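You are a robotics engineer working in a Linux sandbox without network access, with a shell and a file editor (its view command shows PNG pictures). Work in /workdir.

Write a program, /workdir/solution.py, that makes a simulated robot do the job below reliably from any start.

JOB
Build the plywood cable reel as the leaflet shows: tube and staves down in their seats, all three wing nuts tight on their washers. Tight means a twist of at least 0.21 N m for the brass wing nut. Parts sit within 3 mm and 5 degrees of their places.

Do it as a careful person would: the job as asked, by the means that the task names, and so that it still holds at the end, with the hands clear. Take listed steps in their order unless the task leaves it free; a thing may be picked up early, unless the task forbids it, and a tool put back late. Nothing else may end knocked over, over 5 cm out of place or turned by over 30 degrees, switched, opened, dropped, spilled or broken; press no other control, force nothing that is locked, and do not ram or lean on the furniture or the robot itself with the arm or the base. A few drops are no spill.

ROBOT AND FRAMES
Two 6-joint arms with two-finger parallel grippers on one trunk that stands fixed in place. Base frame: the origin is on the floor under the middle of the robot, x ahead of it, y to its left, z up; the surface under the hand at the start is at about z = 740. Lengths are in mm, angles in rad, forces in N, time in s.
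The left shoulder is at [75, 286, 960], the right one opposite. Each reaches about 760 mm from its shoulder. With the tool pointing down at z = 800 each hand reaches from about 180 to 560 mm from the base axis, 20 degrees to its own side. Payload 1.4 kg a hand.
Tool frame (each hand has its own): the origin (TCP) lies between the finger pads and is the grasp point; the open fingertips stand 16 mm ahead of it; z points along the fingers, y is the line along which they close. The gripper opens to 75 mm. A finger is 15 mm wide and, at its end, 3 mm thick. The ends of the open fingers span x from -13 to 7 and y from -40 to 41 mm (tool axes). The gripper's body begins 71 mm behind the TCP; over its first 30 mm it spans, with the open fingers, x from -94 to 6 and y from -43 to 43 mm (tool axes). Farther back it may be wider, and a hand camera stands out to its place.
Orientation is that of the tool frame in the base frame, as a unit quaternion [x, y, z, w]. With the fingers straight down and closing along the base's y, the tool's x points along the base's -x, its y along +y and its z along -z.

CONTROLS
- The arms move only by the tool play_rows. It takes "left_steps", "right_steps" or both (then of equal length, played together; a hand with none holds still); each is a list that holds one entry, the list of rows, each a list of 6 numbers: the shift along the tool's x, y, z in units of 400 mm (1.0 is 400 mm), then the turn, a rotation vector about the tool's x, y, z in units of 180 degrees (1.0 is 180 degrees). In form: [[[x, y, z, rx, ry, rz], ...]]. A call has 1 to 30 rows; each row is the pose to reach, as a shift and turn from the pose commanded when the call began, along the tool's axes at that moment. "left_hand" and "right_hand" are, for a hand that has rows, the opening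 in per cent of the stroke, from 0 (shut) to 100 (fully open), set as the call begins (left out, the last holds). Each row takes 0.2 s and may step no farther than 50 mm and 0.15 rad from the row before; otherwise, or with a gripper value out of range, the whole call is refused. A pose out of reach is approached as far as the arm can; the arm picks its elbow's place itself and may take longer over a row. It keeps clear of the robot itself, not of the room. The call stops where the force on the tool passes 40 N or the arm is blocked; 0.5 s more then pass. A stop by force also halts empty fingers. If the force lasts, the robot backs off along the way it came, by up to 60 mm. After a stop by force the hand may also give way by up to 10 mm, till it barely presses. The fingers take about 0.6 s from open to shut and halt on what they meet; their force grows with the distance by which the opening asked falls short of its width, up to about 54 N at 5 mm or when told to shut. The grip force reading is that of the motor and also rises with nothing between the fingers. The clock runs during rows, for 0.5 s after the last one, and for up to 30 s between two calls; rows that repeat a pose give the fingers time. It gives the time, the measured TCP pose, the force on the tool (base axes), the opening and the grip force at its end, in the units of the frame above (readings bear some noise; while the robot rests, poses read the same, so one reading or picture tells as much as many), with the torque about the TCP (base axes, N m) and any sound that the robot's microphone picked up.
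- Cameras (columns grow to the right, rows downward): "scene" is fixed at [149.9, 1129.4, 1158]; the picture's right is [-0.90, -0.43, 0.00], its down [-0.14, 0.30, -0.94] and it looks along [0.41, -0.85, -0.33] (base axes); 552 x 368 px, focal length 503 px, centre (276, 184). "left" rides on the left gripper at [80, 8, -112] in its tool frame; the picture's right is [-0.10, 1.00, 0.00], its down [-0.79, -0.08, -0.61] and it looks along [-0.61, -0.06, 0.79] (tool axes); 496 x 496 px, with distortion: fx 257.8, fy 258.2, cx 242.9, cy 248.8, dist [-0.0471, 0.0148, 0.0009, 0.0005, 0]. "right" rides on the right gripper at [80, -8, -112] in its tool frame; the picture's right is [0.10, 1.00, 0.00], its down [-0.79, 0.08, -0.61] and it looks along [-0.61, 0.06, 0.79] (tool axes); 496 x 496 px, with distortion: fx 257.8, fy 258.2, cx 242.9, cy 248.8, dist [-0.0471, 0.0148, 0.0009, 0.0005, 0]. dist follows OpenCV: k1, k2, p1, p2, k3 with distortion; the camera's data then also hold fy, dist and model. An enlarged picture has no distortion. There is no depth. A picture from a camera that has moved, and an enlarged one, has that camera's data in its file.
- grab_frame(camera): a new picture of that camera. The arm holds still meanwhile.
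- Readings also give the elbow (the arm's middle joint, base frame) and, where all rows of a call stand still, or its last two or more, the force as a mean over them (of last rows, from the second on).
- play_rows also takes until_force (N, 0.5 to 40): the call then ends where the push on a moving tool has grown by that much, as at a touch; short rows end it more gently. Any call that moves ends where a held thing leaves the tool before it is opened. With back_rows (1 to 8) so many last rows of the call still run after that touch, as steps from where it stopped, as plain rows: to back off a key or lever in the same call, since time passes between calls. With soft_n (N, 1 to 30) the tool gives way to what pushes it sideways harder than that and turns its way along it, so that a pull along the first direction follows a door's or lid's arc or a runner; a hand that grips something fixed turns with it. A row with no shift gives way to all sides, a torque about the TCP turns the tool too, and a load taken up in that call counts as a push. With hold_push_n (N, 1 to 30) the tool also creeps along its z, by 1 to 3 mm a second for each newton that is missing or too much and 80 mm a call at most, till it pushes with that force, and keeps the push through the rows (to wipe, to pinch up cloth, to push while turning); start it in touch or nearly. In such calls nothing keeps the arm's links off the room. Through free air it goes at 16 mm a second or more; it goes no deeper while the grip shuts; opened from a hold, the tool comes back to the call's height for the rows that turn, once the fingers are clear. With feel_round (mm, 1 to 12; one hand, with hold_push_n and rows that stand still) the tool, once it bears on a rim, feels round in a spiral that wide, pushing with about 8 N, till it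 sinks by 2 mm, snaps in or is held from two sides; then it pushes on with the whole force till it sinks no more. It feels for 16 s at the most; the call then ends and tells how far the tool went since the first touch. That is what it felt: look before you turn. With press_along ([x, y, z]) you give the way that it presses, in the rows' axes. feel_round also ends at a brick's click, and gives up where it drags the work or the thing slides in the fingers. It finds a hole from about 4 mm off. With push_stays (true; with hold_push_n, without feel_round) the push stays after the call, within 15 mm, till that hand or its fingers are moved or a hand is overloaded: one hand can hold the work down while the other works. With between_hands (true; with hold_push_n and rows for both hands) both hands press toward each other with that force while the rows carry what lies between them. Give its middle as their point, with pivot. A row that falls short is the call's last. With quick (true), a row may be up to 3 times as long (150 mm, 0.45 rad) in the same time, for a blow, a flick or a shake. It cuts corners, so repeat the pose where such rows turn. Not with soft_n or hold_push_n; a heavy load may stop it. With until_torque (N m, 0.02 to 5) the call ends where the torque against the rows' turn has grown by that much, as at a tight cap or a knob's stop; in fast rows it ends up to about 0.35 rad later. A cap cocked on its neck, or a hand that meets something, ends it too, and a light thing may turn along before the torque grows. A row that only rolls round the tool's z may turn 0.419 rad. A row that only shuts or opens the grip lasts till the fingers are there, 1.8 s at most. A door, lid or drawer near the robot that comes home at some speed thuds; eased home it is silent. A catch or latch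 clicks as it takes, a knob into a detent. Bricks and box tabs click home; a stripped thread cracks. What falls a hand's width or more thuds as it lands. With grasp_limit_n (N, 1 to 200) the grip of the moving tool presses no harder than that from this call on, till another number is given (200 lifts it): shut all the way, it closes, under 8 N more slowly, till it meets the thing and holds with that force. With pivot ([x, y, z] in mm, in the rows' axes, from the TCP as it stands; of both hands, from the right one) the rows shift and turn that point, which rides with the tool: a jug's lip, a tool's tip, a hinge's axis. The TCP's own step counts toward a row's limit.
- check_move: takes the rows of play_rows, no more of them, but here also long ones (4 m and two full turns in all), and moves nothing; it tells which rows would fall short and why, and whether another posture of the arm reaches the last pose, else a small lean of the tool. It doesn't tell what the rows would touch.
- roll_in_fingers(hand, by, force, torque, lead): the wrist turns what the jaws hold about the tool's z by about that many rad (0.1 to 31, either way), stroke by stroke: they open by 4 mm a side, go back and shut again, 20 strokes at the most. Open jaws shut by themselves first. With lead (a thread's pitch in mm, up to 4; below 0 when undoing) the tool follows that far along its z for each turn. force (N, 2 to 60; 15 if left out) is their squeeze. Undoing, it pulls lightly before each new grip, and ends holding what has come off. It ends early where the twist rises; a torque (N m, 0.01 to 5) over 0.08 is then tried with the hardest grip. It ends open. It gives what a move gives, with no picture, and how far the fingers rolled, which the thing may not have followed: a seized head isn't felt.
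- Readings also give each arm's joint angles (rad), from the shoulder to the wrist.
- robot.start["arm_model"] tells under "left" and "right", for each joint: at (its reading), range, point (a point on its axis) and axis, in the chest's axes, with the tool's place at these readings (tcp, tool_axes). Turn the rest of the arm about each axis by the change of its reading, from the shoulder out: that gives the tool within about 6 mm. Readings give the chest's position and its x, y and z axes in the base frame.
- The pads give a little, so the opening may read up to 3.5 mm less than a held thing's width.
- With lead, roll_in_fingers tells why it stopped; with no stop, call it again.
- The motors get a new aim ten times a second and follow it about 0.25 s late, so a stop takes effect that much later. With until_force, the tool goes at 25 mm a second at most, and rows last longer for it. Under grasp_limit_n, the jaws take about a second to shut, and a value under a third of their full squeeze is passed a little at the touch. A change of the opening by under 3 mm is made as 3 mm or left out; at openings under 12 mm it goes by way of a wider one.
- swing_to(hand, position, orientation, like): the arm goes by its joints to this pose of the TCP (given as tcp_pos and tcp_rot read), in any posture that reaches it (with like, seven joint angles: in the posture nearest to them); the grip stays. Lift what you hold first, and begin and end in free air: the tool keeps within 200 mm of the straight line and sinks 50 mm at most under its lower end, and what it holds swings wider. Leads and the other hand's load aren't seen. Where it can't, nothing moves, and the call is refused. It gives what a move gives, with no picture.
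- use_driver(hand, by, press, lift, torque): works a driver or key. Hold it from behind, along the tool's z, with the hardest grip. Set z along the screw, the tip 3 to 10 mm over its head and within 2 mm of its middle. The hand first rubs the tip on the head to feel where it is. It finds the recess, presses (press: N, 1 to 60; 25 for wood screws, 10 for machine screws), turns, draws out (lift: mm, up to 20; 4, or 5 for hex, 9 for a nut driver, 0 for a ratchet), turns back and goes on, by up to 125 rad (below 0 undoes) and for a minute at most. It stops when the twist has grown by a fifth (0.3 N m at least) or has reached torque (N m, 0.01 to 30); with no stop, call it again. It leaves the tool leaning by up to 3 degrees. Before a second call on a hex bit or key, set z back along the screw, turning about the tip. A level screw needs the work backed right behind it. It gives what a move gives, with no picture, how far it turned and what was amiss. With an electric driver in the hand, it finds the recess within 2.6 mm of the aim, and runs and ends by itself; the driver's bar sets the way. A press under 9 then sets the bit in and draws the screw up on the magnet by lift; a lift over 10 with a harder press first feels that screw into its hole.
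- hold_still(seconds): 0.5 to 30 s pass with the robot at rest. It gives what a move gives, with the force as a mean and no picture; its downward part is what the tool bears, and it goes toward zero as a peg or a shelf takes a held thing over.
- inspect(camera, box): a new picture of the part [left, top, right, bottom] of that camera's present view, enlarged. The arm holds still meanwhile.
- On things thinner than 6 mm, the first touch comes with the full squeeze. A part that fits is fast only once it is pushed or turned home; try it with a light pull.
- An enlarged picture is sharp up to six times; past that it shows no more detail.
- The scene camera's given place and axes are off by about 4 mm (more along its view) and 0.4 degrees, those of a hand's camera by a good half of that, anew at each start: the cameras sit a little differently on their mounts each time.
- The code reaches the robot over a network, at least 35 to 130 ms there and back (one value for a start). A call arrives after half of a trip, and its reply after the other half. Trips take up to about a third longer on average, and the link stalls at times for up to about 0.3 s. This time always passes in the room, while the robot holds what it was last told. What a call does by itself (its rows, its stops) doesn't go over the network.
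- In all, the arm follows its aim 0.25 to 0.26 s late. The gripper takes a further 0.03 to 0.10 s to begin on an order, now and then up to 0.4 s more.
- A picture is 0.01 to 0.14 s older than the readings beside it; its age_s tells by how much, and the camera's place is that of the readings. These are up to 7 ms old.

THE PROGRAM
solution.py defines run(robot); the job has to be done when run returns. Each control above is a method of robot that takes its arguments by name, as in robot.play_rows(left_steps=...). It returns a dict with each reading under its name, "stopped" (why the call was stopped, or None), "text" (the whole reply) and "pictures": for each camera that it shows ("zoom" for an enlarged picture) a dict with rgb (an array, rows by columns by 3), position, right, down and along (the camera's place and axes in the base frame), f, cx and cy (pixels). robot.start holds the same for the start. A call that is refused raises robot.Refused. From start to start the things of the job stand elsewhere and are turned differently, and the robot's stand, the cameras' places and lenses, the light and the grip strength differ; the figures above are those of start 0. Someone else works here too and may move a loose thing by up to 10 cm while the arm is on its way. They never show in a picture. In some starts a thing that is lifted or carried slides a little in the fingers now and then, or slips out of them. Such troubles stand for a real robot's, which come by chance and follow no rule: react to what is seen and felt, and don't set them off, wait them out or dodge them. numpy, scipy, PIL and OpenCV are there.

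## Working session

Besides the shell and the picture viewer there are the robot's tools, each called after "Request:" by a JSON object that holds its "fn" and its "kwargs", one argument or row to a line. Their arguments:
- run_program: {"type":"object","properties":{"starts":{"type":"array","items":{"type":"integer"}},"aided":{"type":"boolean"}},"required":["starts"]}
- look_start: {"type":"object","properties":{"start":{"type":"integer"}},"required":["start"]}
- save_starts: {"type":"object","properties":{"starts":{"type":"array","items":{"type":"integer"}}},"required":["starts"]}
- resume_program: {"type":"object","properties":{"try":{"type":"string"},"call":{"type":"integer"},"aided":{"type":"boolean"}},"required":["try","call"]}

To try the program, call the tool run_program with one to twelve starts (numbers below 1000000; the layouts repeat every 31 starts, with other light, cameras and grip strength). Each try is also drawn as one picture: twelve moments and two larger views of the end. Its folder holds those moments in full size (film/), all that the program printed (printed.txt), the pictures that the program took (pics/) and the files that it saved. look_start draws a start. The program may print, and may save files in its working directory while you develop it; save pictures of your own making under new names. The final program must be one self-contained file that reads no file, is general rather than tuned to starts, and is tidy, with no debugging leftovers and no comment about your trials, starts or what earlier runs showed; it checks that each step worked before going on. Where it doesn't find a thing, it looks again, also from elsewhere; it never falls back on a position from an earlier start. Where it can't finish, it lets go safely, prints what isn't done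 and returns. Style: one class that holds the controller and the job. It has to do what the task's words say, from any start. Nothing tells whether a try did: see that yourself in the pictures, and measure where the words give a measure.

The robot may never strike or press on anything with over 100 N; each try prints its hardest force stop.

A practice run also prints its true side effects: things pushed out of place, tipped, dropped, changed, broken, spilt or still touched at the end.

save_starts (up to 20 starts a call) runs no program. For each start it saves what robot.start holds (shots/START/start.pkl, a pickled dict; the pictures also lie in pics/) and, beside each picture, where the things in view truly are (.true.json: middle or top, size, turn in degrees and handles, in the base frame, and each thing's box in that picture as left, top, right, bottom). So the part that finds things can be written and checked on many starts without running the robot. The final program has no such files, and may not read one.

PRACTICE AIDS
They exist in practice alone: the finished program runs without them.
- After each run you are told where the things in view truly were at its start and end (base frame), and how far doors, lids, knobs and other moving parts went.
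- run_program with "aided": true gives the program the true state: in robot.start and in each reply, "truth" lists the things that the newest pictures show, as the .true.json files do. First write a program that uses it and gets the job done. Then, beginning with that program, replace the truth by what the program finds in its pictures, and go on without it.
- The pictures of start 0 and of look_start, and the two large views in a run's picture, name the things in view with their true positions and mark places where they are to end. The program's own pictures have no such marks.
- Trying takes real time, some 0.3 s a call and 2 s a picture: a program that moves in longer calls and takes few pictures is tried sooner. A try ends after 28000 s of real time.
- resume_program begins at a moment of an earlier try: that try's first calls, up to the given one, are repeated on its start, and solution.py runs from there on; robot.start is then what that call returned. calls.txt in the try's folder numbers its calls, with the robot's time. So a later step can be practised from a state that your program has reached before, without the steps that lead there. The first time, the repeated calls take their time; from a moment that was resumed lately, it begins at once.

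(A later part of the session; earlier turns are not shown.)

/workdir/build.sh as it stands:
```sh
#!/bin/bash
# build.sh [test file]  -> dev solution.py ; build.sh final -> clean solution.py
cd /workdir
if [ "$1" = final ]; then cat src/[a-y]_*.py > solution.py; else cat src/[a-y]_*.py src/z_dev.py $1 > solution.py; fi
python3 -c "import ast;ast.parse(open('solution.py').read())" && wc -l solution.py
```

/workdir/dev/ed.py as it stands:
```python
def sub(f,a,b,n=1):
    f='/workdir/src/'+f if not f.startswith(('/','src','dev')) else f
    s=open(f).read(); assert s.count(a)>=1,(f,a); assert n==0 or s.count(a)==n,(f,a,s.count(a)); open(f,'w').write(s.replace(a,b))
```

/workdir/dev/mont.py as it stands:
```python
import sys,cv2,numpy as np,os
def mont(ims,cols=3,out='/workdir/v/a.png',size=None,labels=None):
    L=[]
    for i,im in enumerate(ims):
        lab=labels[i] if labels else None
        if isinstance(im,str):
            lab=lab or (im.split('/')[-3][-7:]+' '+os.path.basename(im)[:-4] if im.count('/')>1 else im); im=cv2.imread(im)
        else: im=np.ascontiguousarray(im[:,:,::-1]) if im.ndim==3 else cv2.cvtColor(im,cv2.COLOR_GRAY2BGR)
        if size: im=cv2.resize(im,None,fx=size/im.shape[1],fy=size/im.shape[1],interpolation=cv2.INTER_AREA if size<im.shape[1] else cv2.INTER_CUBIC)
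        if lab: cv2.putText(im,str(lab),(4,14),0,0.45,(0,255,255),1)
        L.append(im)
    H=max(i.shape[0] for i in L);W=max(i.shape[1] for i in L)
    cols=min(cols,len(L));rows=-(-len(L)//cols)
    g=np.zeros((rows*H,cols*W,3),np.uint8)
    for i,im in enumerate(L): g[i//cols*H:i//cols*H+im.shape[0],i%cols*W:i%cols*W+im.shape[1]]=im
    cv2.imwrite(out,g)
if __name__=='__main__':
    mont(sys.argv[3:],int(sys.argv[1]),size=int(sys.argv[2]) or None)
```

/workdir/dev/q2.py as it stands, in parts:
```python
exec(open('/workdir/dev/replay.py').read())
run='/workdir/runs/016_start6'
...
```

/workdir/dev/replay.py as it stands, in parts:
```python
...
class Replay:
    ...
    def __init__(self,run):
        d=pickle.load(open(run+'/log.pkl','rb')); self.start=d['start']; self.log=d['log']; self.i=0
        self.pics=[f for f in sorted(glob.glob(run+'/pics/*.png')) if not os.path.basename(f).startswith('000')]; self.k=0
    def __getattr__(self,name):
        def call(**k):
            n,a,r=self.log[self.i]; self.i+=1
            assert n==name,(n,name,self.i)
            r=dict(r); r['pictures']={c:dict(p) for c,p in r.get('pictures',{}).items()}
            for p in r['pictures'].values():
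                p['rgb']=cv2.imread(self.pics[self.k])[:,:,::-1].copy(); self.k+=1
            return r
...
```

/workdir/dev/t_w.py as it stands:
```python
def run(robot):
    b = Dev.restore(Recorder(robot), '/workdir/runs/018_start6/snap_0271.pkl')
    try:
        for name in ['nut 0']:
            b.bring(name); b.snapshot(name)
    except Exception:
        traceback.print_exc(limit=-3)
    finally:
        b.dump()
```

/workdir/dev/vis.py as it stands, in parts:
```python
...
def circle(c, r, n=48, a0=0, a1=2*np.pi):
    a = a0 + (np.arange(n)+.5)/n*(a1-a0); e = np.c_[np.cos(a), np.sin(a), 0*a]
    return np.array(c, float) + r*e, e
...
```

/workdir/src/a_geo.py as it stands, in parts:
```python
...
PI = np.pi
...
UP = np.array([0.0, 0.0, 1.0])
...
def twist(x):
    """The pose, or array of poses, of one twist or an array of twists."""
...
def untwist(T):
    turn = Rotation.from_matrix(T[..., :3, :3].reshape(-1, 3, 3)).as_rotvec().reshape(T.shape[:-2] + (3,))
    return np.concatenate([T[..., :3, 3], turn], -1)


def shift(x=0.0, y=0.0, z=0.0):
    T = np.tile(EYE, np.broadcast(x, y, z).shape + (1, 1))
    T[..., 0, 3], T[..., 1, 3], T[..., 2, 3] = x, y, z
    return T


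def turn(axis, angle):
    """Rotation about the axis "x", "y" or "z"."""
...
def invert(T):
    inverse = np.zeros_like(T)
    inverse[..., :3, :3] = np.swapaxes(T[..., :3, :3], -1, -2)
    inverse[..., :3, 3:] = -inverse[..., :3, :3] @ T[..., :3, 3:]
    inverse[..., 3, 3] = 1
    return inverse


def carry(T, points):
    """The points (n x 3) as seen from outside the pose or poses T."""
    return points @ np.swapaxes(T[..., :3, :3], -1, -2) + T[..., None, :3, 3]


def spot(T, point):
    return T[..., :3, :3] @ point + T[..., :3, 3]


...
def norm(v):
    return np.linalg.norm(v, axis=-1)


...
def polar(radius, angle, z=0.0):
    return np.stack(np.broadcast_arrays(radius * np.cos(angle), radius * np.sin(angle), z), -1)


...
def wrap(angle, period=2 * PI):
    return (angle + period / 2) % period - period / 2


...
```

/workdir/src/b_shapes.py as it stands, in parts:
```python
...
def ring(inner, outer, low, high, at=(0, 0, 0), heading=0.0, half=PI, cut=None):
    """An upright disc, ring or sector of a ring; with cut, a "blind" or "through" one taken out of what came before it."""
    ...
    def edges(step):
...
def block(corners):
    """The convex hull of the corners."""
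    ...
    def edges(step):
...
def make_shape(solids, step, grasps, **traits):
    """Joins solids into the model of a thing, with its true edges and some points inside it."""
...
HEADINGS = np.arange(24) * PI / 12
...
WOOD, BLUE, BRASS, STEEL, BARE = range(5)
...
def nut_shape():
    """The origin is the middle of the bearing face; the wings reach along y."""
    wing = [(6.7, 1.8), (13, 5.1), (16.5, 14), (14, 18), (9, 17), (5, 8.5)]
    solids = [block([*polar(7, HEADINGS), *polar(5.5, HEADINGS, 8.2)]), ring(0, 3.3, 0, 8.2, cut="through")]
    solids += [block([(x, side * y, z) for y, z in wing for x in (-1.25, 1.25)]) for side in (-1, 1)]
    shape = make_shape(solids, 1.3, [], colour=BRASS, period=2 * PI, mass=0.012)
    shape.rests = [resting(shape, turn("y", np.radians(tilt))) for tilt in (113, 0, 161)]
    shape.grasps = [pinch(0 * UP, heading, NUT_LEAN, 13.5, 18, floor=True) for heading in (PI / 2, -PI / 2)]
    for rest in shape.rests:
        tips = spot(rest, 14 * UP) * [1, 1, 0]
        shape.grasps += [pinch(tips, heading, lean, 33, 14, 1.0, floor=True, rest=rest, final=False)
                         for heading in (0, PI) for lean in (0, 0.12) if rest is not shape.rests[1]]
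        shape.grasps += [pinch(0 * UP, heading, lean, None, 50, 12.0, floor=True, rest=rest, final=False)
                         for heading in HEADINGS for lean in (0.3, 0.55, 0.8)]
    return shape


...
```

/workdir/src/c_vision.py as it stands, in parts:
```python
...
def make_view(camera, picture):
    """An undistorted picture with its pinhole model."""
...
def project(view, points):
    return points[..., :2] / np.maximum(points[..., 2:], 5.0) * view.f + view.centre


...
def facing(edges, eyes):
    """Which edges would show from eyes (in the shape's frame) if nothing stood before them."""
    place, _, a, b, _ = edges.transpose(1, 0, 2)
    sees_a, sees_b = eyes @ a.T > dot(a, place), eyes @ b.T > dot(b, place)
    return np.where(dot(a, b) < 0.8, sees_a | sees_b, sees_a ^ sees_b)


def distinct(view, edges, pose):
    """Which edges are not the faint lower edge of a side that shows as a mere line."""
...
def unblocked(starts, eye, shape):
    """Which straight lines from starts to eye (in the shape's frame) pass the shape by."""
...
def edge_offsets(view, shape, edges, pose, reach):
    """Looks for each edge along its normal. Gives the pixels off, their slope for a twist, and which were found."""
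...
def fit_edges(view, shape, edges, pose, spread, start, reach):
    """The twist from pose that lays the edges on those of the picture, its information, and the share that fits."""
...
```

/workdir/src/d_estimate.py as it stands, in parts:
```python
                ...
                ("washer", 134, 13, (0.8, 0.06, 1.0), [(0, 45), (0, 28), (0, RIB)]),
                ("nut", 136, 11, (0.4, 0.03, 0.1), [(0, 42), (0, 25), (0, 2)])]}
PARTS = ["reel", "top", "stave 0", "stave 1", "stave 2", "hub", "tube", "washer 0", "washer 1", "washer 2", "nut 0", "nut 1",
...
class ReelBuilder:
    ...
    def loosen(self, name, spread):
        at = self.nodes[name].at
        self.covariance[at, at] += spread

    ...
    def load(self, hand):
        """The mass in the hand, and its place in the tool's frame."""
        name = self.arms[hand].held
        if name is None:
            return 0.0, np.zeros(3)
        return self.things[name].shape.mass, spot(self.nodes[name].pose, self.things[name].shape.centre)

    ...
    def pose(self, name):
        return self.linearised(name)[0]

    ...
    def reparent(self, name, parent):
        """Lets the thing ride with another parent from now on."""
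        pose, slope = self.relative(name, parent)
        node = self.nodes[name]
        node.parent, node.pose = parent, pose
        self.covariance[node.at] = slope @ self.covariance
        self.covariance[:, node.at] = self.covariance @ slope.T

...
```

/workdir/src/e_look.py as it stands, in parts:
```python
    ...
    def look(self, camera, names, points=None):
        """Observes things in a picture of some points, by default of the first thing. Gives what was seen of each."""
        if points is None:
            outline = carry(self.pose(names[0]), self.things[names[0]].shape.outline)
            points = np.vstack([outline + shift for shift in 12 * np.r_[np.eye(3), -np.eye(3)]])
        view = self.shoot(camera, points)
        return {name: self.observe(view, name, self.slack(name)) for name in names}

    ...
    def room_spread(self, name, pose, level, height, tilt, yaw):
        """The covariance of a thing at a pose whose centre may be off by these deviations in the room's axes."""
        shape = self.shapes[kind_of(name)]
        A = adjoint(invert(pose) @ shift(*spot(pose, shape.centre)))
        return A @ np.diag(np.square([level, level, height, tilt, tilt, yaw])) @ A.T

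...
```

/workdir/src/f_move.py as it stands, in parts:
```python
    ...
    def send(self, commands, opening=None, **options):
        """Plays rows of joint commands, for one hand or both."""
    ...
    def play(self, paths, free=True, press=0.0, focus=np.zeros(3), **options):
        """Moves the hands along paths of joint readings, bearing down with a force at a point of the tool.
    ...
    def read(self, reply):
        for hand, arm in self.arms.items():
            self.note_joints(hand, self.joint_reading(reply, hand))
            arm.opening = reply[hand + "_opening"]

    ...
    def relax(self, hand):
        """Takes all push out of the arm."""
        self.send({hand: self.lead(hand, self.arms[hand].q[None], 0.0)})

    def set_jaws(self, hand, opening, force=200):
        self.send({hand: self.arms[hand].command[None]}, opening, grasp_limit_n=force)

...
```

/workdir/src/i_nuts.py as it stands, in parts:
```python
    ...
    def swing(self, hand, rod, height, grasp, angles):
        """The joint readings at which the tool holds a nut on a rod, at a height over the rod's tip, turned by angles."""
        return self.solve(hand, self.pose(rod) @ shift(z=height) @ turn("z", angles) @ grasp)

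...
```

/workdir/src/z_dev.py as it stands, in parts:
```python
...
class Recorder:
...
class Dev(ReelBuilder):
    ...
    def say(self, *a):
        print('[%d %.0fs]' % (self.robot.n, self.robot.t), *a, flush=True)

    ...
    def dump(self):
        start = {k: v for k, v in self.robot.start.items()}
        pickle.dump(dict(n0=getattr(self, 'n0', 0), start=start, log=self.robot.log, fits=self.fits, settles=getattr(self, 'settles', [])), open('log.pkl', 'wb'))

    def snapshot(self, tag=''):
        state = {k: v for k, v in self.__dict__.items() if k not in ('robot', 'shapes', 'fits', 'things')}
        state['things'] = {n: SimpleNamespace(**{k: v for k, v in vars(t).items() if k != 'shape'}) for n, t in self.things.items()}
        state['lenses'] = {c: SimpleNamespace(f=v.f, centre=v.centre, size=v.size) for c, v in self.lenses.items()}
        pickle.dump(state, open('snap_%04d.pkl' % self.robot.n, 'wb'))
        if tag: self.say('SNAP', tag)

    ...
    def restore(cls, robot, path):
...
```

View /workdir/v/a.png

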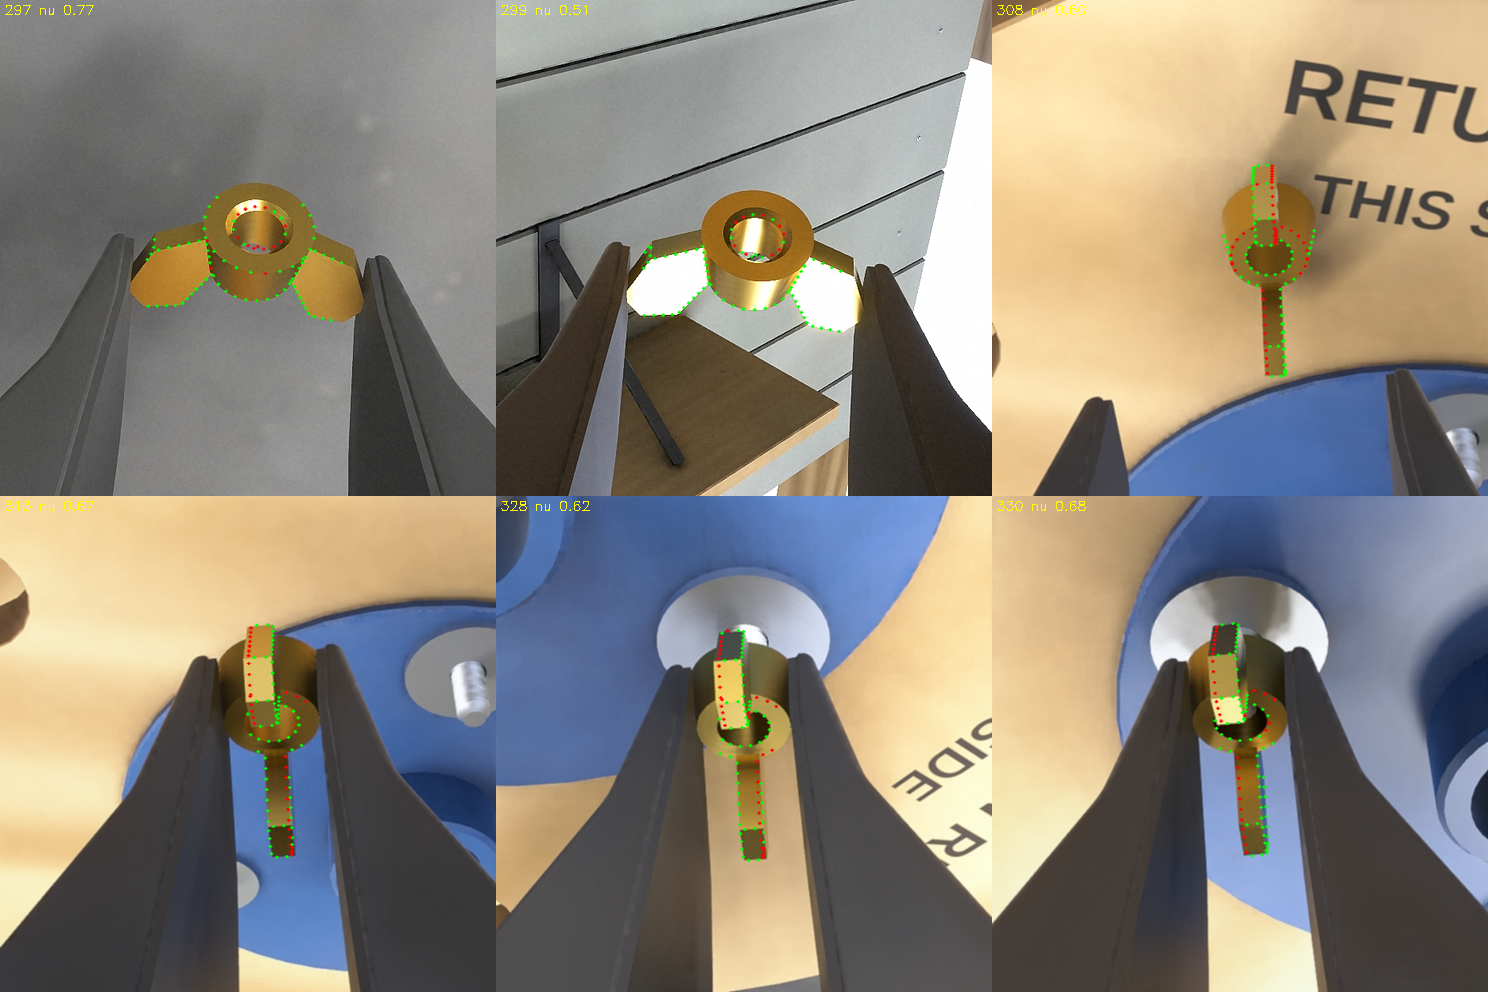

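```bash
cd /workdir; cat > dev/nutfit.py <<'E'
exec(open('/workdir/dev/replay.py').read())
def views(run,ns):
    run='/workdir/runs/'+run; d=pickle.load(open(run+'/log.pkl','rb')); n0=d.get('n0',0)
    f=[x for x in sorted(glob.glob(run+'/pics/*.png')) if '/000_' not in x]
    shots=[i for i,(n,k,r) in enumerate(d['log'],n0+1) for _ in r.get('pictures',{})]; f=f[len(f)-len(shots):]
    for n in ns:
        p=dict(list(d['log'][n-n0-1][2]['pictures'].values())[0]); p['rgb']=cv2.imread(f[shots.index(n)])[:,:,::-1].copy()
        v=make_view('left',p); fit=[x for x in d['fits'] if x['n']==n and x['name'].startswith('nut')][-1]
        v.up=fit['cam'][2,:3]; v.fit=fit['pose']; v.n=n; v.hidden=np.zeros((496,496),bool); yield v
V=list(views('019_start6',[274,292,297,299,308,313,315,328,330]))
def shape(p):
    wing=p[5:].reshape(-1,2)
    solids=[block([*polar(p[0],HEADINGS),*polar(p[1],HEADINGS,p[2])]),ring(0,p[3],0,p[2],cut="through")]
    solids+=[block([(x,side*y,z) for y,z in wing for x in (-p[4],p[4])]) for side in (-1,1)]
    return make_shape(solids,1.0,[],colour=BRASS,period=2*PI,mass=0.012)
def cost(p,keep=False):
    sh=shape(p); tot=0; qs=[]
    for v in V:
        e=sh.edges[facing(sh.edges,invert(v.fit)[:3,3])&distinct(v,sh.edges,v.fit)]
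        e=e[unblocked(e[:,0]+0.25*(e[:,2]+e[:,3]),invert(v.fit)[:3,3],sh)]
        est,info,good=fit_edges(v,sh,e,v.fit,np.diag([3,3,3,.05,.05,.05])**2,np.zeros(6),5)
        off,_,found=edge_offsets(v,sh,e,v.fit@twist(est),4)
        tot+=np.mean(np.where(found,off**2/(off**2+1.0),0.9)); qs.append(good.mean())
        if keep: v.fit=v.fit@twist(est); v.px=project(v,carry(v.fit,e[:,0])); v.good=good
    return tot/len(V),np.round(qs,2)
p=np.array([7,5.5,8.2,3.3,1.5,6.7,1.8,13,5.1,16.5,14,14,18,9,17,5,8.5])
best,q=cost(p,True); print(best,q)
for step in (0.4,0.25,0.15,0.1):
    for i in range(len(p)):
        for s in (step,-step):
            ok=False
            while True:
                t=p.copy(); t[i]+=s; c,_=cost(t)
                if c<best-2e-4: best,p,ok=c,t,True
                else: break
            if ok: break
    best,q=cost(p,True); print(step,best,q,p.tolist(),[round(norm(v.fit[:3,3]),1) for v in V],flush=True)
ims=[]
for v in V:
    im=v.rgb.copy()
    for u,g in zip(v.px,v.good): cv2.circle(im,(int(u[0]*4),int(u[1]*4)),3,(0,255,0) if g else (255,0,0),-1,cv2.LINE_AA,2)
    c=v.px.mean(0).astype(int); c=np.clip(c,150,346); ims.append(cv2.resize(im[c[1]-150:c[1]+150,c[0]-150:c[0]+150],(500,500)))
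mont(ims,3,size=500)
E
time python3 dev/nutfit.py
```

```text
0.26392403120269525 [0.88 0.84 0.83 0.78 0.83 0.82 0.83 0.78 0.85]
0.4 0.20962946300090451 [0.94 0.88 0.87 0.84 0.95 0.9  0.92 0.92 0.93] [7.0, 5.9, 8.2, 3.3, 1.5, 6.7, 1.8, 13.0, 5.1, 16.5, 14.0, 14.0, 18.0, 9.0, 17.0, 5.0, 8.5] [np.float64(186.6), np.float64(185.5), np.float64(135.1), np.float64(135.8), np.float64(195.5), np.float64(149.5), np.float64(149.1), np.float64(149.1), np.float64(150.0)]
0.25 0.18635814130472522 [0.94 0.88 0.87 0.86 0.96 0.91 0.92 0.91 0.93] [7.0, 5.9, 7.949999999999999, 3.3, 1.5, 6.95, 1.8, 13.0, 4.85, 16.5, 13.75, 14.0, 18.0, 9.0, 17.0, 5.0, 8.25] [np.float64(186.4), np.float64(186.0), np.float64(135.6), np.float64(136.0), np.float64(196.6), np.float64(150.4), np.float64(150.0), np.float64(150.1), np.float64(150.7)]
0.15 0.18612108282055959 [0.94 0.88 0.87 0.87 0.96 0.91 0.91 0.92 0.94] [7.0, 5.9, 7.949999999999999, 3.3, 1.5, 6.95, 1.8, 13.0, 4.85, 16.5, 13.75, 14.0, 17.85, 9.0, 17.0, 5.0, 8.25] [np.float64(185.8), np.float64(185.9), np.float64(135.6), np.float64(136.0), np.float64(196.5), np.float64(150.1), np.float64(149.8), np.float64(149.8), np.float64(150.5)]
0.1 0.175682928367702 [0.94 0.88 0.87 0.87 0.91 0.9  0.91 0.91 0.93] [7.1, 5.9, 7.949999999999999, 3.3, 1.5, 7.05, 1.8, 13.0, 4.85, 16.5, 13.85, 14.0, 17.950000000000003, 9.0, 17.0, 4.9, 8.25] [np.float64(186.8), np.float64(186.0), np.float64(135.9), np.float64(136.0), np.float64(196.6), np.float64(150.3), np.float64(149.9), np.float64(150.0), np.float64(150.6)]
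real	0m14.588s
user	0m28.011s
sys	0m0.599s
```

View /workdir/v/a.png

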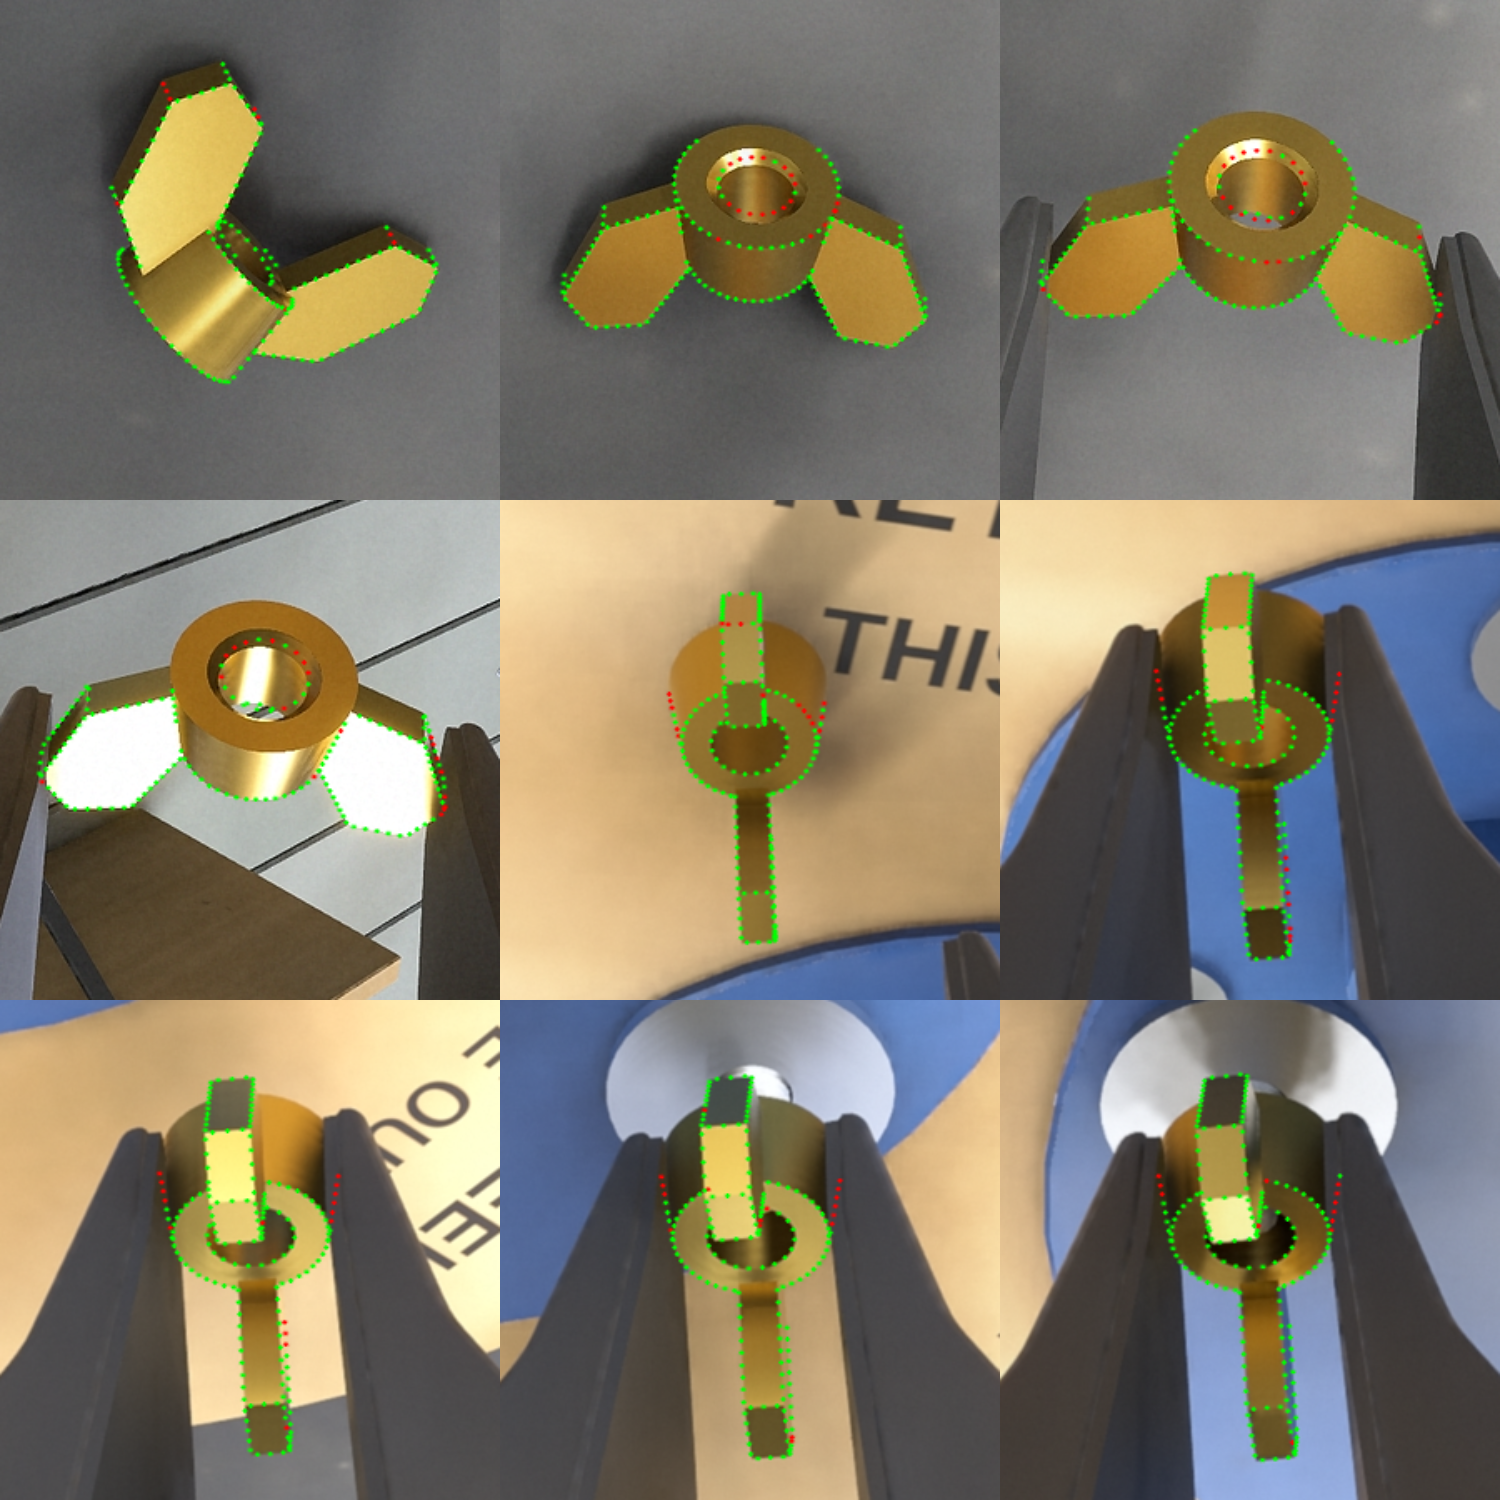

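```bash
cd /workdir; python3 - <<'E'
import sys; sys.path.insert(0,'/workdir/dev')
from ed import sub
sub('b_shapes.py','''    wing = [(6.7, 1.8), (13, 5.1), (16.5, 14), (14, 18), (9, 17), (5, 8.5)]
    solids = [block([*polar(7, HEADINGS), *polar(5.5, HEADINGS, 8.2)]), ring(0, 3.3, 0, 8.2, cut="through")]
    solids += [block([(x, side * y, z) for y, z in wing for x in (-1.25, 1.25)]) for side in (-1, 1)]
''','''    wing = [(6.8, 1.7), (13, 4.9), (16.5, 13.9), (14, 18), (9, 17), (4.9, 8.2)]
    solids = [block([*polar(7, HEADINGS), *polar(5.9, HEADINGS, 8)]), ring(0, 3.3, 0, 8, cut="through")]
    solids += [block([(x, side * y, z) for y, z in wing for x in (-1.5, 1.5)]) for side in (-1, 1)]
''')
sub('d_estimate.py','("nut", 136, 11, (0.4, 0.03, 0.1)','("nut", 136, 11, (0.7, 0.03, 0.1)')
E
cat > dev/t_w.py <<'E'
def run(robot):
    b = Dev.restore(Recorder(robot), '/workdir/runs/019_start6/snap_0332.pkl')
    hand, name, rod = 'left', 'nut 0', b.rod
    arm = b.arms[hand]
    state = lambda: untwist(invert(b.pose(rod)) @ b.pose(name))
    tq = lambda: b.robot.last['left_ft_torque']
    try:
        b.look(hand, [name, 'hub'])
        grasp = invert(b.nodes[name].pose); b.say('grasp', untwist(grasp), 'tips', spot(grasp, 16 * UP))
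        grasp = shift(z=2.5) @ b.shapes['nut'].grasps[1].pose
        b.reparent(name, rod); arm.held = None
        end = state()[5] + 0.2; height = state()[2]
        for k in range(16):
            path = b.swing(hand, rod, height, grasp, np.linspace(end, end + PI, 9) - (0.2 * np.linspace(1, 0, 9) if k == 0 else 0))
            b.send({hand: arm.command[None]}, 41)
            b.play({hand: path[1:]}, quick=True)
            b.loosen(name, b.room_spread(name, b.pose(name), 0.2, 0.5, 0.01, 0.1))
            seen = b.look(hand, ['hub', name], carry(b.pose(name), polar(30, HEADINGS)))
            height = state()[2]
            rel = invert(b.pose(name)) @ b.pose(hand)
            b.say(k, seen[name], 'nut', state(), 'tool off', (b.pose(hand) - b.pose(rod) @ shift(z=height) @ turn('z', end + PI) @ grasp)[:3, 3], 'tq', tq())
            if height < -9.8: b.snapshot('low'); break
            b.set_jaws(hand, 0, 25)
            path = b.swing(hand, rod, height - 0.3, grasp, np.linspace(end + PI, end, 9))
            b.play({hand: path[1:]}, free=False, quick=True)
            b.say('   turned', arm.opening, tq(), b.robot.last['left_ft_force'])
            b.nodes[name].pose = b.nodes[name].pose @ turn('z', -PI) @ shift(z=-0.5)
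        b.end = end
    except Exception:
        traceback.print_exc(limit=-3)
    finally:
        b.dump()
E
./build.sh dev/t_w.py
```

```text
2143 solution.py
```

Request:
{"fn": "resume_program", "kwargs": {
  "try": "019_start6",
  "call": 332,
  "aided": true
}}

```text
start 6: the program ran to its end; ended at 616 s after 44 calls; force stops 0; side effects: none; picture: runs/020_start6/film.png
truly, at the start (base frame, mm): bottom flange with tie rods middle [430.0, 224.0, 820.0], turned -87.0 degrees; arbor tube middle [607.0, 238.0, 808.0], turned -102.0 degrees; drum stave middle [293.0, -270.0, 803.0], turned -143.0 degrees; drum stave middle [386.0, -182.0, 803.0], turned 0.0 degrees; drum stave middle [564.0, -226.0, 803.0], turned 102.0 degrees; top flange middle [437.0, 551.0, 768.0], turned 79.0 degrees; hub plate middle [517.0, 5.0, 748.0], turned 178.0 degrees; wide washer middle [391.0, 12.0, 757.0], turned -94.0 degrees; wide washer middle [389.0, -32.0, 757.0], turned -94.0 degrees; wide washer middle [386.0, -76.0, 757.0], turned -94.0 degrees; brass wing nut middle [246.0, 22.0, 745.0], turned 11.0 degrees; brass wing nut middle [572.0, -122.0, 745.0], turned -46.0 degrees; brass wing nut middle [223.0, -126.0, 745.0], turned -115.0 degrees; hardware board middle [354.0, -30.0, 748.0], turned -94.0 degrees; flange rest middle [457.0, 496.0, 752.0], turned -79.0 degrees
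truly, at the end (base frame, mm): bottom flange with tie rods middle [430.0, 224.0, 820.0], turned -87.0 degrees; arbor tube middle [430.0, 224.0, 814.0], turned 148.0 degrees; drum stave middle [404.0, 176.0, 809.0], turned -117.0 degrees; drum stave middle [400.0, 270.0, 809.0], turned 123.0 degrees; drum stave middle [483.0, 227.0, 809.0], turned 3.0 degrees; top flange middle [429.0, 224.0, 875.0], turned 33.0 degrees; hub plate middle [429.0, 225.0, 892.0], turned 153.0 degrees; wide washer middle [477.0, 227.0, 887.0], turned 149.0 degrees; wide washer middle [407.0, 181.0, 887.0], turned -16.0 degrees; wide washer middle [404.0, 265.0, 887.0], turned -15.0 degrees; brass wing nut middle [246.0, 22.0, 745.0], turned 11.0 degrees; brass wing nut middle [404.0, 265.0, 898.0], turned 57.0 degrees; brass wing nut middle [223.0, -126.0, 745.0], turned -115.0 degrees; flange rest middle [457.0, 496.0, 752.0], turned -79.0 degrees; hardware board middle [353.0, -28.0, 748.0], turned -93.0 degrees; leaflet middle [803.0, 210.0, 873.0], turned -83.0 degrees
[333 0s] grasp [ 0.28  2.22 17.22  2.12  2.08 -0.25] tips [ 0.25 -1.48  1.66]
[336 547s] 0 True nut [ 0.    0.04 -5.66  0.    0.   -1.62] tool off [ 0.33 -0.48  1.9 ] tq [-0.08, -0.02, -0.04]
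[338 552s]    turned 10.7 [-0.03, 0.01, 0.03] [-6.1, 0.0, 1.4]
[341 556s] 1 True nut [ 0.    0.09 -6.18  0.   -0.    1.52] tool off [-1.08  2.01 -0.05] tq [-0.06, -0.02, -0.06]
[343 560s]    turned 11.1 [-0.03, -0.02, 0.08] [-6.4, -1.1, -0.1]
[346 564s] 2 True nut [ 0.01  0.12 -6.72 -0.    0.   -1.66] tool off [-0.7   2.38  0.29] tq [-0.1, -0.08, -0.05]
[348 569s]    turned 11.1 [-0.04, -0.02, 0.09] [-7.0, -0.9, -0.8]
[351 572s] 3 True nut [ 0.03  0.11 -7.23  0.    0.    1.45] tool off [-1.28  2.68  0.18] tq [-0.06, -0.05, -0.05]
[353 577s]    turned 11.1 [-0.04, 0.02, 0.04] [-7.0, -0.9, 0.7]
[356 581s] 4 True nut [ 0.05  0.12 -7.78 -0.    0.   -1.68] tool off [-1.05  1.91 -0.26] tq [-0.07, -0.04, -0.02]
[358 586s]    turned 11.1 [-0.05, -0.02, 0.06] [-7.1, -1.0, -0.3]
[361 590s] 5 True nut [ 0.05  0.14 -8.3   0.    0.    1.46] tool off [-1.32  1.67  0.97] tq [-0.08, -0.05, -0.06]
[363 594s]    turned 11.1 [-0.04, 0.05, 0.07] [-5.9, -1.1, 0.2]
[366 598s] 6 True nut [ 0.07  0.14 -8.8  -0.    0.   -1.67] tool off [-1.03  2.29  0.19] tq [-0.07, -0.07, -0.03]
[368 603s]    turned 11.1 [-0.09, -0.11, 0.1] [-7.1, -1.3, -1.0]
[371 607s] 7 True nut [ 0.06  0.17 -9.37  0.    0.    1.45] tool off [-0.21  2.17  0.91] tq [-0.06, -0.08, -0.05]
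[373 612s]    turned 11.1 [-0.01, -0.04, 0.08] [-6.4, -0.7, 0.2]
[376 616s] 8 True nut [ 0.1   0.16 -9.83  0.    0.   -1.68] tool off [-0.82  2.01  0.21] tq [-0.03, -0.04, -0.1]
[376 616s] SNAP low
```

```bash
cd /workdir; cat > dev/t_w.py <<'E'
def run(robot):
    b = Dev.restore(Recorder(robot), '/workdir/runs/020_start6/snap_0376.pkl')
    hand, name, rod = 'left', 'nut 0', b.rod
    arm = b.arms[hand]
    state = lambda: untwist(invert(b.pose(rod)) @ b.pose(name))
    tq = lambda: b.robot.last['left_ft_torque']
    grasp = shift(z=2.5) @ b.shapes['nut'].grasps[1].pose
    end = -1.63 + 0.2
    height = state()[2]
    def see():
        b.loosen(name, b.room_spread(name, b.pose(name), 0.2, 0.3, 0.01, 0.15))
        return b.look(hand, ['hub', name], carry(b.pose(name), polar(30, HEADINGS)))[name]
    try:
        hit = 0
        for k in range(4):
            b.set_jaws(hand, 0, 25)
            angle = end + PI; last = angle
            while angle > end:
                step = 0.06 if hit else 0.5 if k == 0 else 0.2
                angle -= step
                b.play({hand: b.swing(hand, rod, height - 0.3, grasp, np.array([angle + step / 2, angle, angle]))}, free=False)
                t = tq()[2]
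                if k:
                    b.nodes[name].pose = b.nodes[name].pose @ turn('z', -step * (0.5 if hit else 1))
                    s = see() if hit or t > 0.15 else None
                    b.say(k, 'cmd %.2f tq %.2f lag %.3f o %.1f' % (angle, t, (arm.command - arm.q)[5], arm.opening), s, 'nut %.2f z %.2f' % (state()[5], state()[2]), 'tool %.3f' % untwist(invert(b.pose(rod)) @ b.pose(hand) @ invert(grasp))[5])
                else:
                    b.nodes[name].pose = b.nodes[name].pose @ turn('z', -step)
                if t > 0.2 or hit: hit += 1
                if hit > 22: return
            b.send({hand: arm.command[None]}, 41)
            see()
            yaw = end + PI + wrap(state()[5] - end, PI)
            b.play({hand: b.swing(hand, rod, height, grasp, np.linspace(angle, yaw - 0.0, 9)[1:])}, quick=True)
            see(); height = state()[2]; b.say('back', state())
    except Exception:
        traceback.print_exc(limit=-3)
    finally:
        b.dump()
E
./build.sh dev/t_w.py
```

```text
2150 solution.py
```

Request:
{"fn": "resume_program", "kwargs": {
  "try": "020_start6",
  "call": 376,
  "aided": true
}}

```text
start 6: the program ran to its end; ended at 737 s after 102 calls; force stops 0; side effects: rl nut1 is still touched; picture: runs/021_start6/film.png
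truly, at the start (base frame, mm): bottom flange with tie rods middle [430.0, 224.0, 820.0], turned -87.0 degrees; arbor tube middle [607.0, 238.0, 808.0], turned -102.0 degrees; drum stave middle [293.0, -270.0, 803.0], turned -143.0 degrees; drum stave middle [386.0, -182.0, 803.0], turned 0.0 degrees; drum stave middle [564.0, -226.0, 803.0], turned 102.0 degrees; top flange middle [437.0, 551.0, 768.0], turned 79.0 degrees; hub plate middle [517.0, 5.0, 748.0], turned 178.0 degrees; wide washer middle [391.0, 12.0, 757.0], turned -94.0 degrees; wide washer middle [389.0, -32.0, 757.0], turned -94.0 degrees; wide washer middle [386.0, -76.0, 757.0], turned -94.0 degrees; brass wing nut middle [246.0, 22.0, 745.0], turned 11.0 degrees; brass wing nut middle [572.0, -122.0, 745.0], turned -46.0 degrees; brass wing nut middle [223.0, -126.0, 745.0], turned -115.0 degrees; hardware board middle [354.0, -30.0, 748.0], turned -94.0 degrees; flange rest middle [457.0, 496.0, 752.0], turned -79.0 degrees
truly, at the end (base frame, mm): bottom flange with tie rods middle [430.0, 224.0, 820.0], turned -88.0 degrees; arbor tube middle [430.0, 224.0, 814.0], turned 147.0 degrees; drum stave middle [404.0, 176.0, 809.0], turned -118.0 degrees; drum stave middle [401.0, 270.0, 809.0], turned 123.0 degrees; drum stave middle [484.0, 226.0, 809.0], turned 2.0 degrees; top flange middle [430.0, 224.0, 875.0], turned 33.0 degrees; hub plate middle [430.0, 224.0, 892.0], turned 153.0 degrees; wide washer middle [477.0, 226.0, 887.0], turned 149.0 degrees; wide washer middle [407.0, 181.0, 887.0], turned -16.0 degrees; wide washer middle [404.0, 265.0, 887.0], turned -16.0 degrees; brass wing nut middle [246.0, 22.0, 745.0], turned 11.0 degrees; brass wing nut middle [404.0, 265.0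, 897.0], turned -164.0 degrees; brass wing nut middle [223.0, -126.0, 745.0], turned -115.0 degrees; flange rest middle [457.0, 496.0, 752.0], turned -79.0 degrees; hardware board middle [353.0, -28.0, 748.0], turned -93.0 degrees; leaflet middle [803.0, 210.0, 873.0], turned -83.0 degrees
 682s] 2 cmd -0.29 tq 0.11 lag 0.014 o 11.5 None nut 2.87 z -10.65 tool -0.270
[421 683s] 2 cmd -0.49 tq 0.08 lag 0.011 o 11.5 None nut 2.67 z -10.65 tool -0.474
[422 685s] 2 cmd -0.69 tq 0.07 lag 0.012 o 11.5 None nut 2.47 z -10.65 tool -0.674
[423 686s] 2 cmd -0.89 tq 0.13 lag 0.012 o 11.5 None nut 2.27 z -10.65 tool -0.875
[424 688s] 2 cmd -1.09 tq 0.09 lag 0.014 o 11.5 None nut 2.07 z -10.65 tool -1.069
[425 689s] 2 cmd -1.29 tq 0.12 lag 0.013 o 10.7 None nut 1.87 z -10.65 tool -1.269
[427 691s] 2 cmd -1.49 tq 0.16 lag 0.022 o 10.7 True nut 2.04 z -10.91 tool -1.462
[431 696s] back [ -0.21  -0.05 -10.87  -0.    -0.     2.04]
[434 701s] 3 cmd 1.51 tq 0.24 lag 0.023 o 10.7 True nut 1.91 z -10.91 tool 1.539
[436 702s] 3 cmd 1.45 tq 0.23 lag 0.020 o 10.7 True nut 1.85 z -10.93 tool 1.473
[438 704s] 3 cmd 1.39 tq 0.26 lag 0.023 o 10.7 True nut 1.80 z -10.90 tool 1.417
[440 705s] 3 cmd 1.33 tq 0.25 lag 0.029 o 10.7 True nut 1.74 z -10.89 tool 1.364
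[442 707s] 3 cmd 1.27 tq 0.34 lag 0.030 o 10.7 True nut 1.69 z -10.80 tool 1.305
[444 709s] 3 cmd 1.21 tq 0.36 lag 0.027 o 10.7 True nut 1.63 z -10.82 tool 1.243
[446 710s] 3 cmd 1.15 tq 0.34 lag 0.036 o 10.7 True nut 1.59 z -10.87 tool 1.191
[448 712s] 3 cmd 1.09 tq 0.37 lag 0.042 o 10.7 True nut 1.53 z -10.85 tool 1.137
[450 714s] 3 cmd 1.03 tq 0.40 lag 0.037 o 10.7 True nut 1.47 z -10.82 tool 1.075
[452 715s] 3 cmd 0.97 tq 0.43 lag 0.047 o 11.1 True nut 1.43 z -10.84 tool 1.024
[454 717s] 3 cmd 0.91 tq 0.46 lag 0.048 o 11.1 True nut 1.37 z -10.77 tool 0.965
[456 718s] 3 cmd 0.85 tq 0.51 lag 0.054 o 11.1 True nut 1.32 z -10.94 tool 0.911
[458 720s] 3 cmd 0.79 tq 0.53 lag 0.051 o 11.1 True nut 1.26 z -10.85 tool 0.848
[460 722s] 3 cmd 0.73 tq 0.56 lag 0.060 o 11.1 True nut 1.21 z -10.76 tool 0.799
[462 723s] 3 cmd 0.67 tq 0.66 lag 0.060 o 11.1 True nut 1.16 z -10.88 tool 0.739
[464 725s] 3 cmd 0.61 tq 0.50 lag 0.056 o 11.1 True nut 1.10 z -10.90 tool 0.673
[466 726s] 3 cmd 0.55 tq 0.51 lag 0.055 o 11.1 True nut 1.05 z -10.88 tool 0.613
[468 728s] 3 cmd 0.49 tq 0.65 lag 0.069 o 11.1 True nut 1.01 z -10.87 tool 0.567
[470 730s] 3 cmd 0.43 tq 0.69 lag 0.071 o 11.1 True nut 0.95 z -10.91 tool 0.509
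[472 732s] 3 cmd 0.37 tq 0.79 lag 0.075 o 11.1 True nut 0.90 z -10.84 tool 0.454
[474 733s] 3 cmd 0.31 tq 0.66 lag 0.070 o 11.1 True nut 0.84 z -10.85 tool 0.388
[476 735s] 3 cmd 0.25 tq 0.77 lag 0.074 o 11.5 True nut 0.80 z -10.90 tool 0.332
[478 737s] 3 cmd 0.19 tq 0.71 lag 0.073 o 11.5 True nut 0.75 z -10.86 tool 0.272
```

```bash
cd /workdir; cat > dev/t_w.py <<'E'
def run(robot):
    b = Dev.restore(Recorder(robot), '/workdir/runs/020_start6/snap_0376.pkl')
    hand, name, rod = 'left', 'nut 0', b.rod
    arm = b.arms[hand]
    state = lambda: untwist(invert(b.pose(rod)) @ b.pose(name))
    tq = lambda: b.robot.last['left_ft_torque']
    grasp = shift(z=2.5) @ b.shapes['nut'].grasps[1].pose
    end = -1.63
    height = state()[2]
    try:
        for k in range(4):
            b.set_jaws(hand, 0, 25)
            angle = end + PI; out = []
            while angle > end + 0.01:
                step = PI / 4 if k < 2 else PI / 12
                angle -= step
                b.play({hand: b.swing(hand, rod, height - 0.3, grasp, np.array([angle + step / 2, angle]))}, free=False, quick=True)
                out.append('%.2f/%.2f/%.1f' % (tq()[2], 10 * (arm.command - arm.q)[5], arm.opening))
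            b.say(k, *out)
            height -= 0.5 * (k < 2)
            b.relax(hand)
            b.send({hand: arm.command[None]}, 41)
            b.play({hand: b.swing(hand, rod, height, grasp, np.linspace(angle, end + PI, 9)[1:])}, quick=True)
            b.loosen(name, b.room_spread(name, b.pose(name), 0.2, 0.3, 0.01, 0.5))
            b.look(hand, ['top', 'hub', name], carry(b.pose(name), polar(60, HEADINGS))); b.say(state())
    except Exception:
        traceback.print_exc(limit=-3)
    finally:
        b.dump()
E
./build.sh dev/t_w.py
```

```text
2140 solution.py
```

Request:
{"fn": "resume_program", "kwargs": {
  "try": "020_start6",
  "call": 376,
  "aided": true
}}

```text
start 6: the program ran to its end; ended at 682 s after 49 calls; force stops 0; side effects: none; picture: runs/022_start6/film.png
truly, at the start (base frame, mm): bottom flange with tie rods middle [430.0, 224.0, 820.0], turned -87.0 degrees; arbor tube middle [607.0, 238.0, 808.0], turned -102.0 degrees; drum stave middle [293.0, -270.0, 803.0], turned -143.0 degrees; drum stave middle [386.0, -182.0, 803.0], turned 0.0 degrees; drum stave middle [564.0, -226.0, 803.0], turned 102.0 degrees; top flange middle [437.0, 551.0, 768.0], turned 79.0 degrees; hub plate middle [517.0, 5.0, 748.0], turned 178.0 degrees; wide washer middle [391.0, 12.0, 757.0], turned -94.0 degrees; wide washer middle [389.0, -32.0, 757.0], turned -94.0 degrees; wide washer middle [386.0, -76.0, 757.0], turned -94.0 degrees; brass wing nut middle [246.0, 22.0, 745.0], turned 11.0 degrees; brass wing nut middle [572.0, -122.0, 745.0], turned -46.0 degrees; brass wing nut middle [223.0, -126.0, 745.0], turned -115.0 degrees; hardware board middle [354.0, -30.0, 748.0], turned -94.0 degrees; flange rest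 middle [457.0, 496.0, 752.0], turned -79.0 degrees
truly, at the end (base frame, mm): bottom flange with tie rods middle [409.0, 216.0, 820.0], turned -112.0 degrees; arbor tube middle [409.0, 216.0, 814.0], turned 123.0 degrees; drum stave middle [366.0, 183.0, 809.0], turned -142.0 degrees; drum stave middle [459.0, 196.0, 809.0], turned -22.0 degrees; top flange middle [408.0, 216.0, 875.0], turned 8.0 degrees; hub plate middle [409.0, 217.0, 892.0], turned 128.0 degrees; wide washer middle [453.0, 199.0, 887.0], turned 124.0 degrees; wide washer middle [372.0, 187.0, 887.0], turned -40.0 degrees; wide washer middle [402.0, 264.0, 887.0], turned -40.0 degrees; brass wing nut middle [246.0, 22.0, 745.0], turned 11.0 degrees; brass wing nut middle [402.0, 264.0, 897.0], turned 165.0 degrees; brass wing nut middle [223.0, -126.0, 745.0], turned -115.0 degrees; flange rest middle [457.0, 496.0, 752.0], turned -79.0 degrees; hardware board middle [353.0, -28.0, 748.0], turned -93.0 degrees; leaflet middle [803.0, 210.0, 873.0], turned -83.0 degrees
[381 623s] 0 0.09/0.31/11.1 0.13/0.31/11.1 0.11/0.28/11.1 0.06/0.29/11.1
[385 627s] [  0.05   0.16 -10.05   0.     0.01  -1.89]
[390 635s] 1 0.09/0.15/11.1 0.08/0.31/11.1 0.09/0.34/11.1 0.08/0.31/11.1
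[394 639s] [ -0.07   0.18 -10.42   0.     0.01  -1.86]
[407 657s] 2 0.12/0.20/11.1 0.12/0.18/11.1 0.16/0.14/11.1 0.12/0.17/11.1 0.08/0.17/11.1 0.07/0.18/11.1 0.10/0.18/11.1 0.11/0.16/11.1 0.17/0.29/11.1 0.18/0.26/11.5 0.10/0.18/11.1 0.20/0.21/10.4
[411 661s] [ -0.     0.09 -10.91  -0.     0.    -1.24]
   STOP 424 stopped in row 3 (left hand): the held thing left the tool; the commanded pose is now the measured one
   TEXT 424 stopped in row 3 (left hand): the held thing left the tool; the commanded pose is now the measured one
Traceback (most recent call last):
  File "solution.py", line 2128, in run
    b.play({hand: b.swing(hand, rod, height - 0.3, grasp, np.array([angle + step / 2, angle]))}, free=False, quick=True)
    ~~~~~~^^^^^^^^^^^^^^^^^^^^^^^^^^^^^^^^^^^^^^^^^^^^^^^^^^^^^^^^^^^^^^^^^^^^^^^^^^^^^^^^^^^^^^^^^^^^^^^^^^^^^^^^^^^^^^
  File "solution.py", line 1246, in play
    self.send(commands, **options)
    ~~~~~~~~~^^^^^^^^^^^^^^^^^^^^^
  File "solution.py", line 1228, in send
    raise Trouble("the move was cut short: " + (reply["stopped"] or "out of reach"))
<run_path>.Trouble: the move was cut short: stopped in row 3 (left hand): the held thing left the tool; the commanded pose is now the measured one
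```

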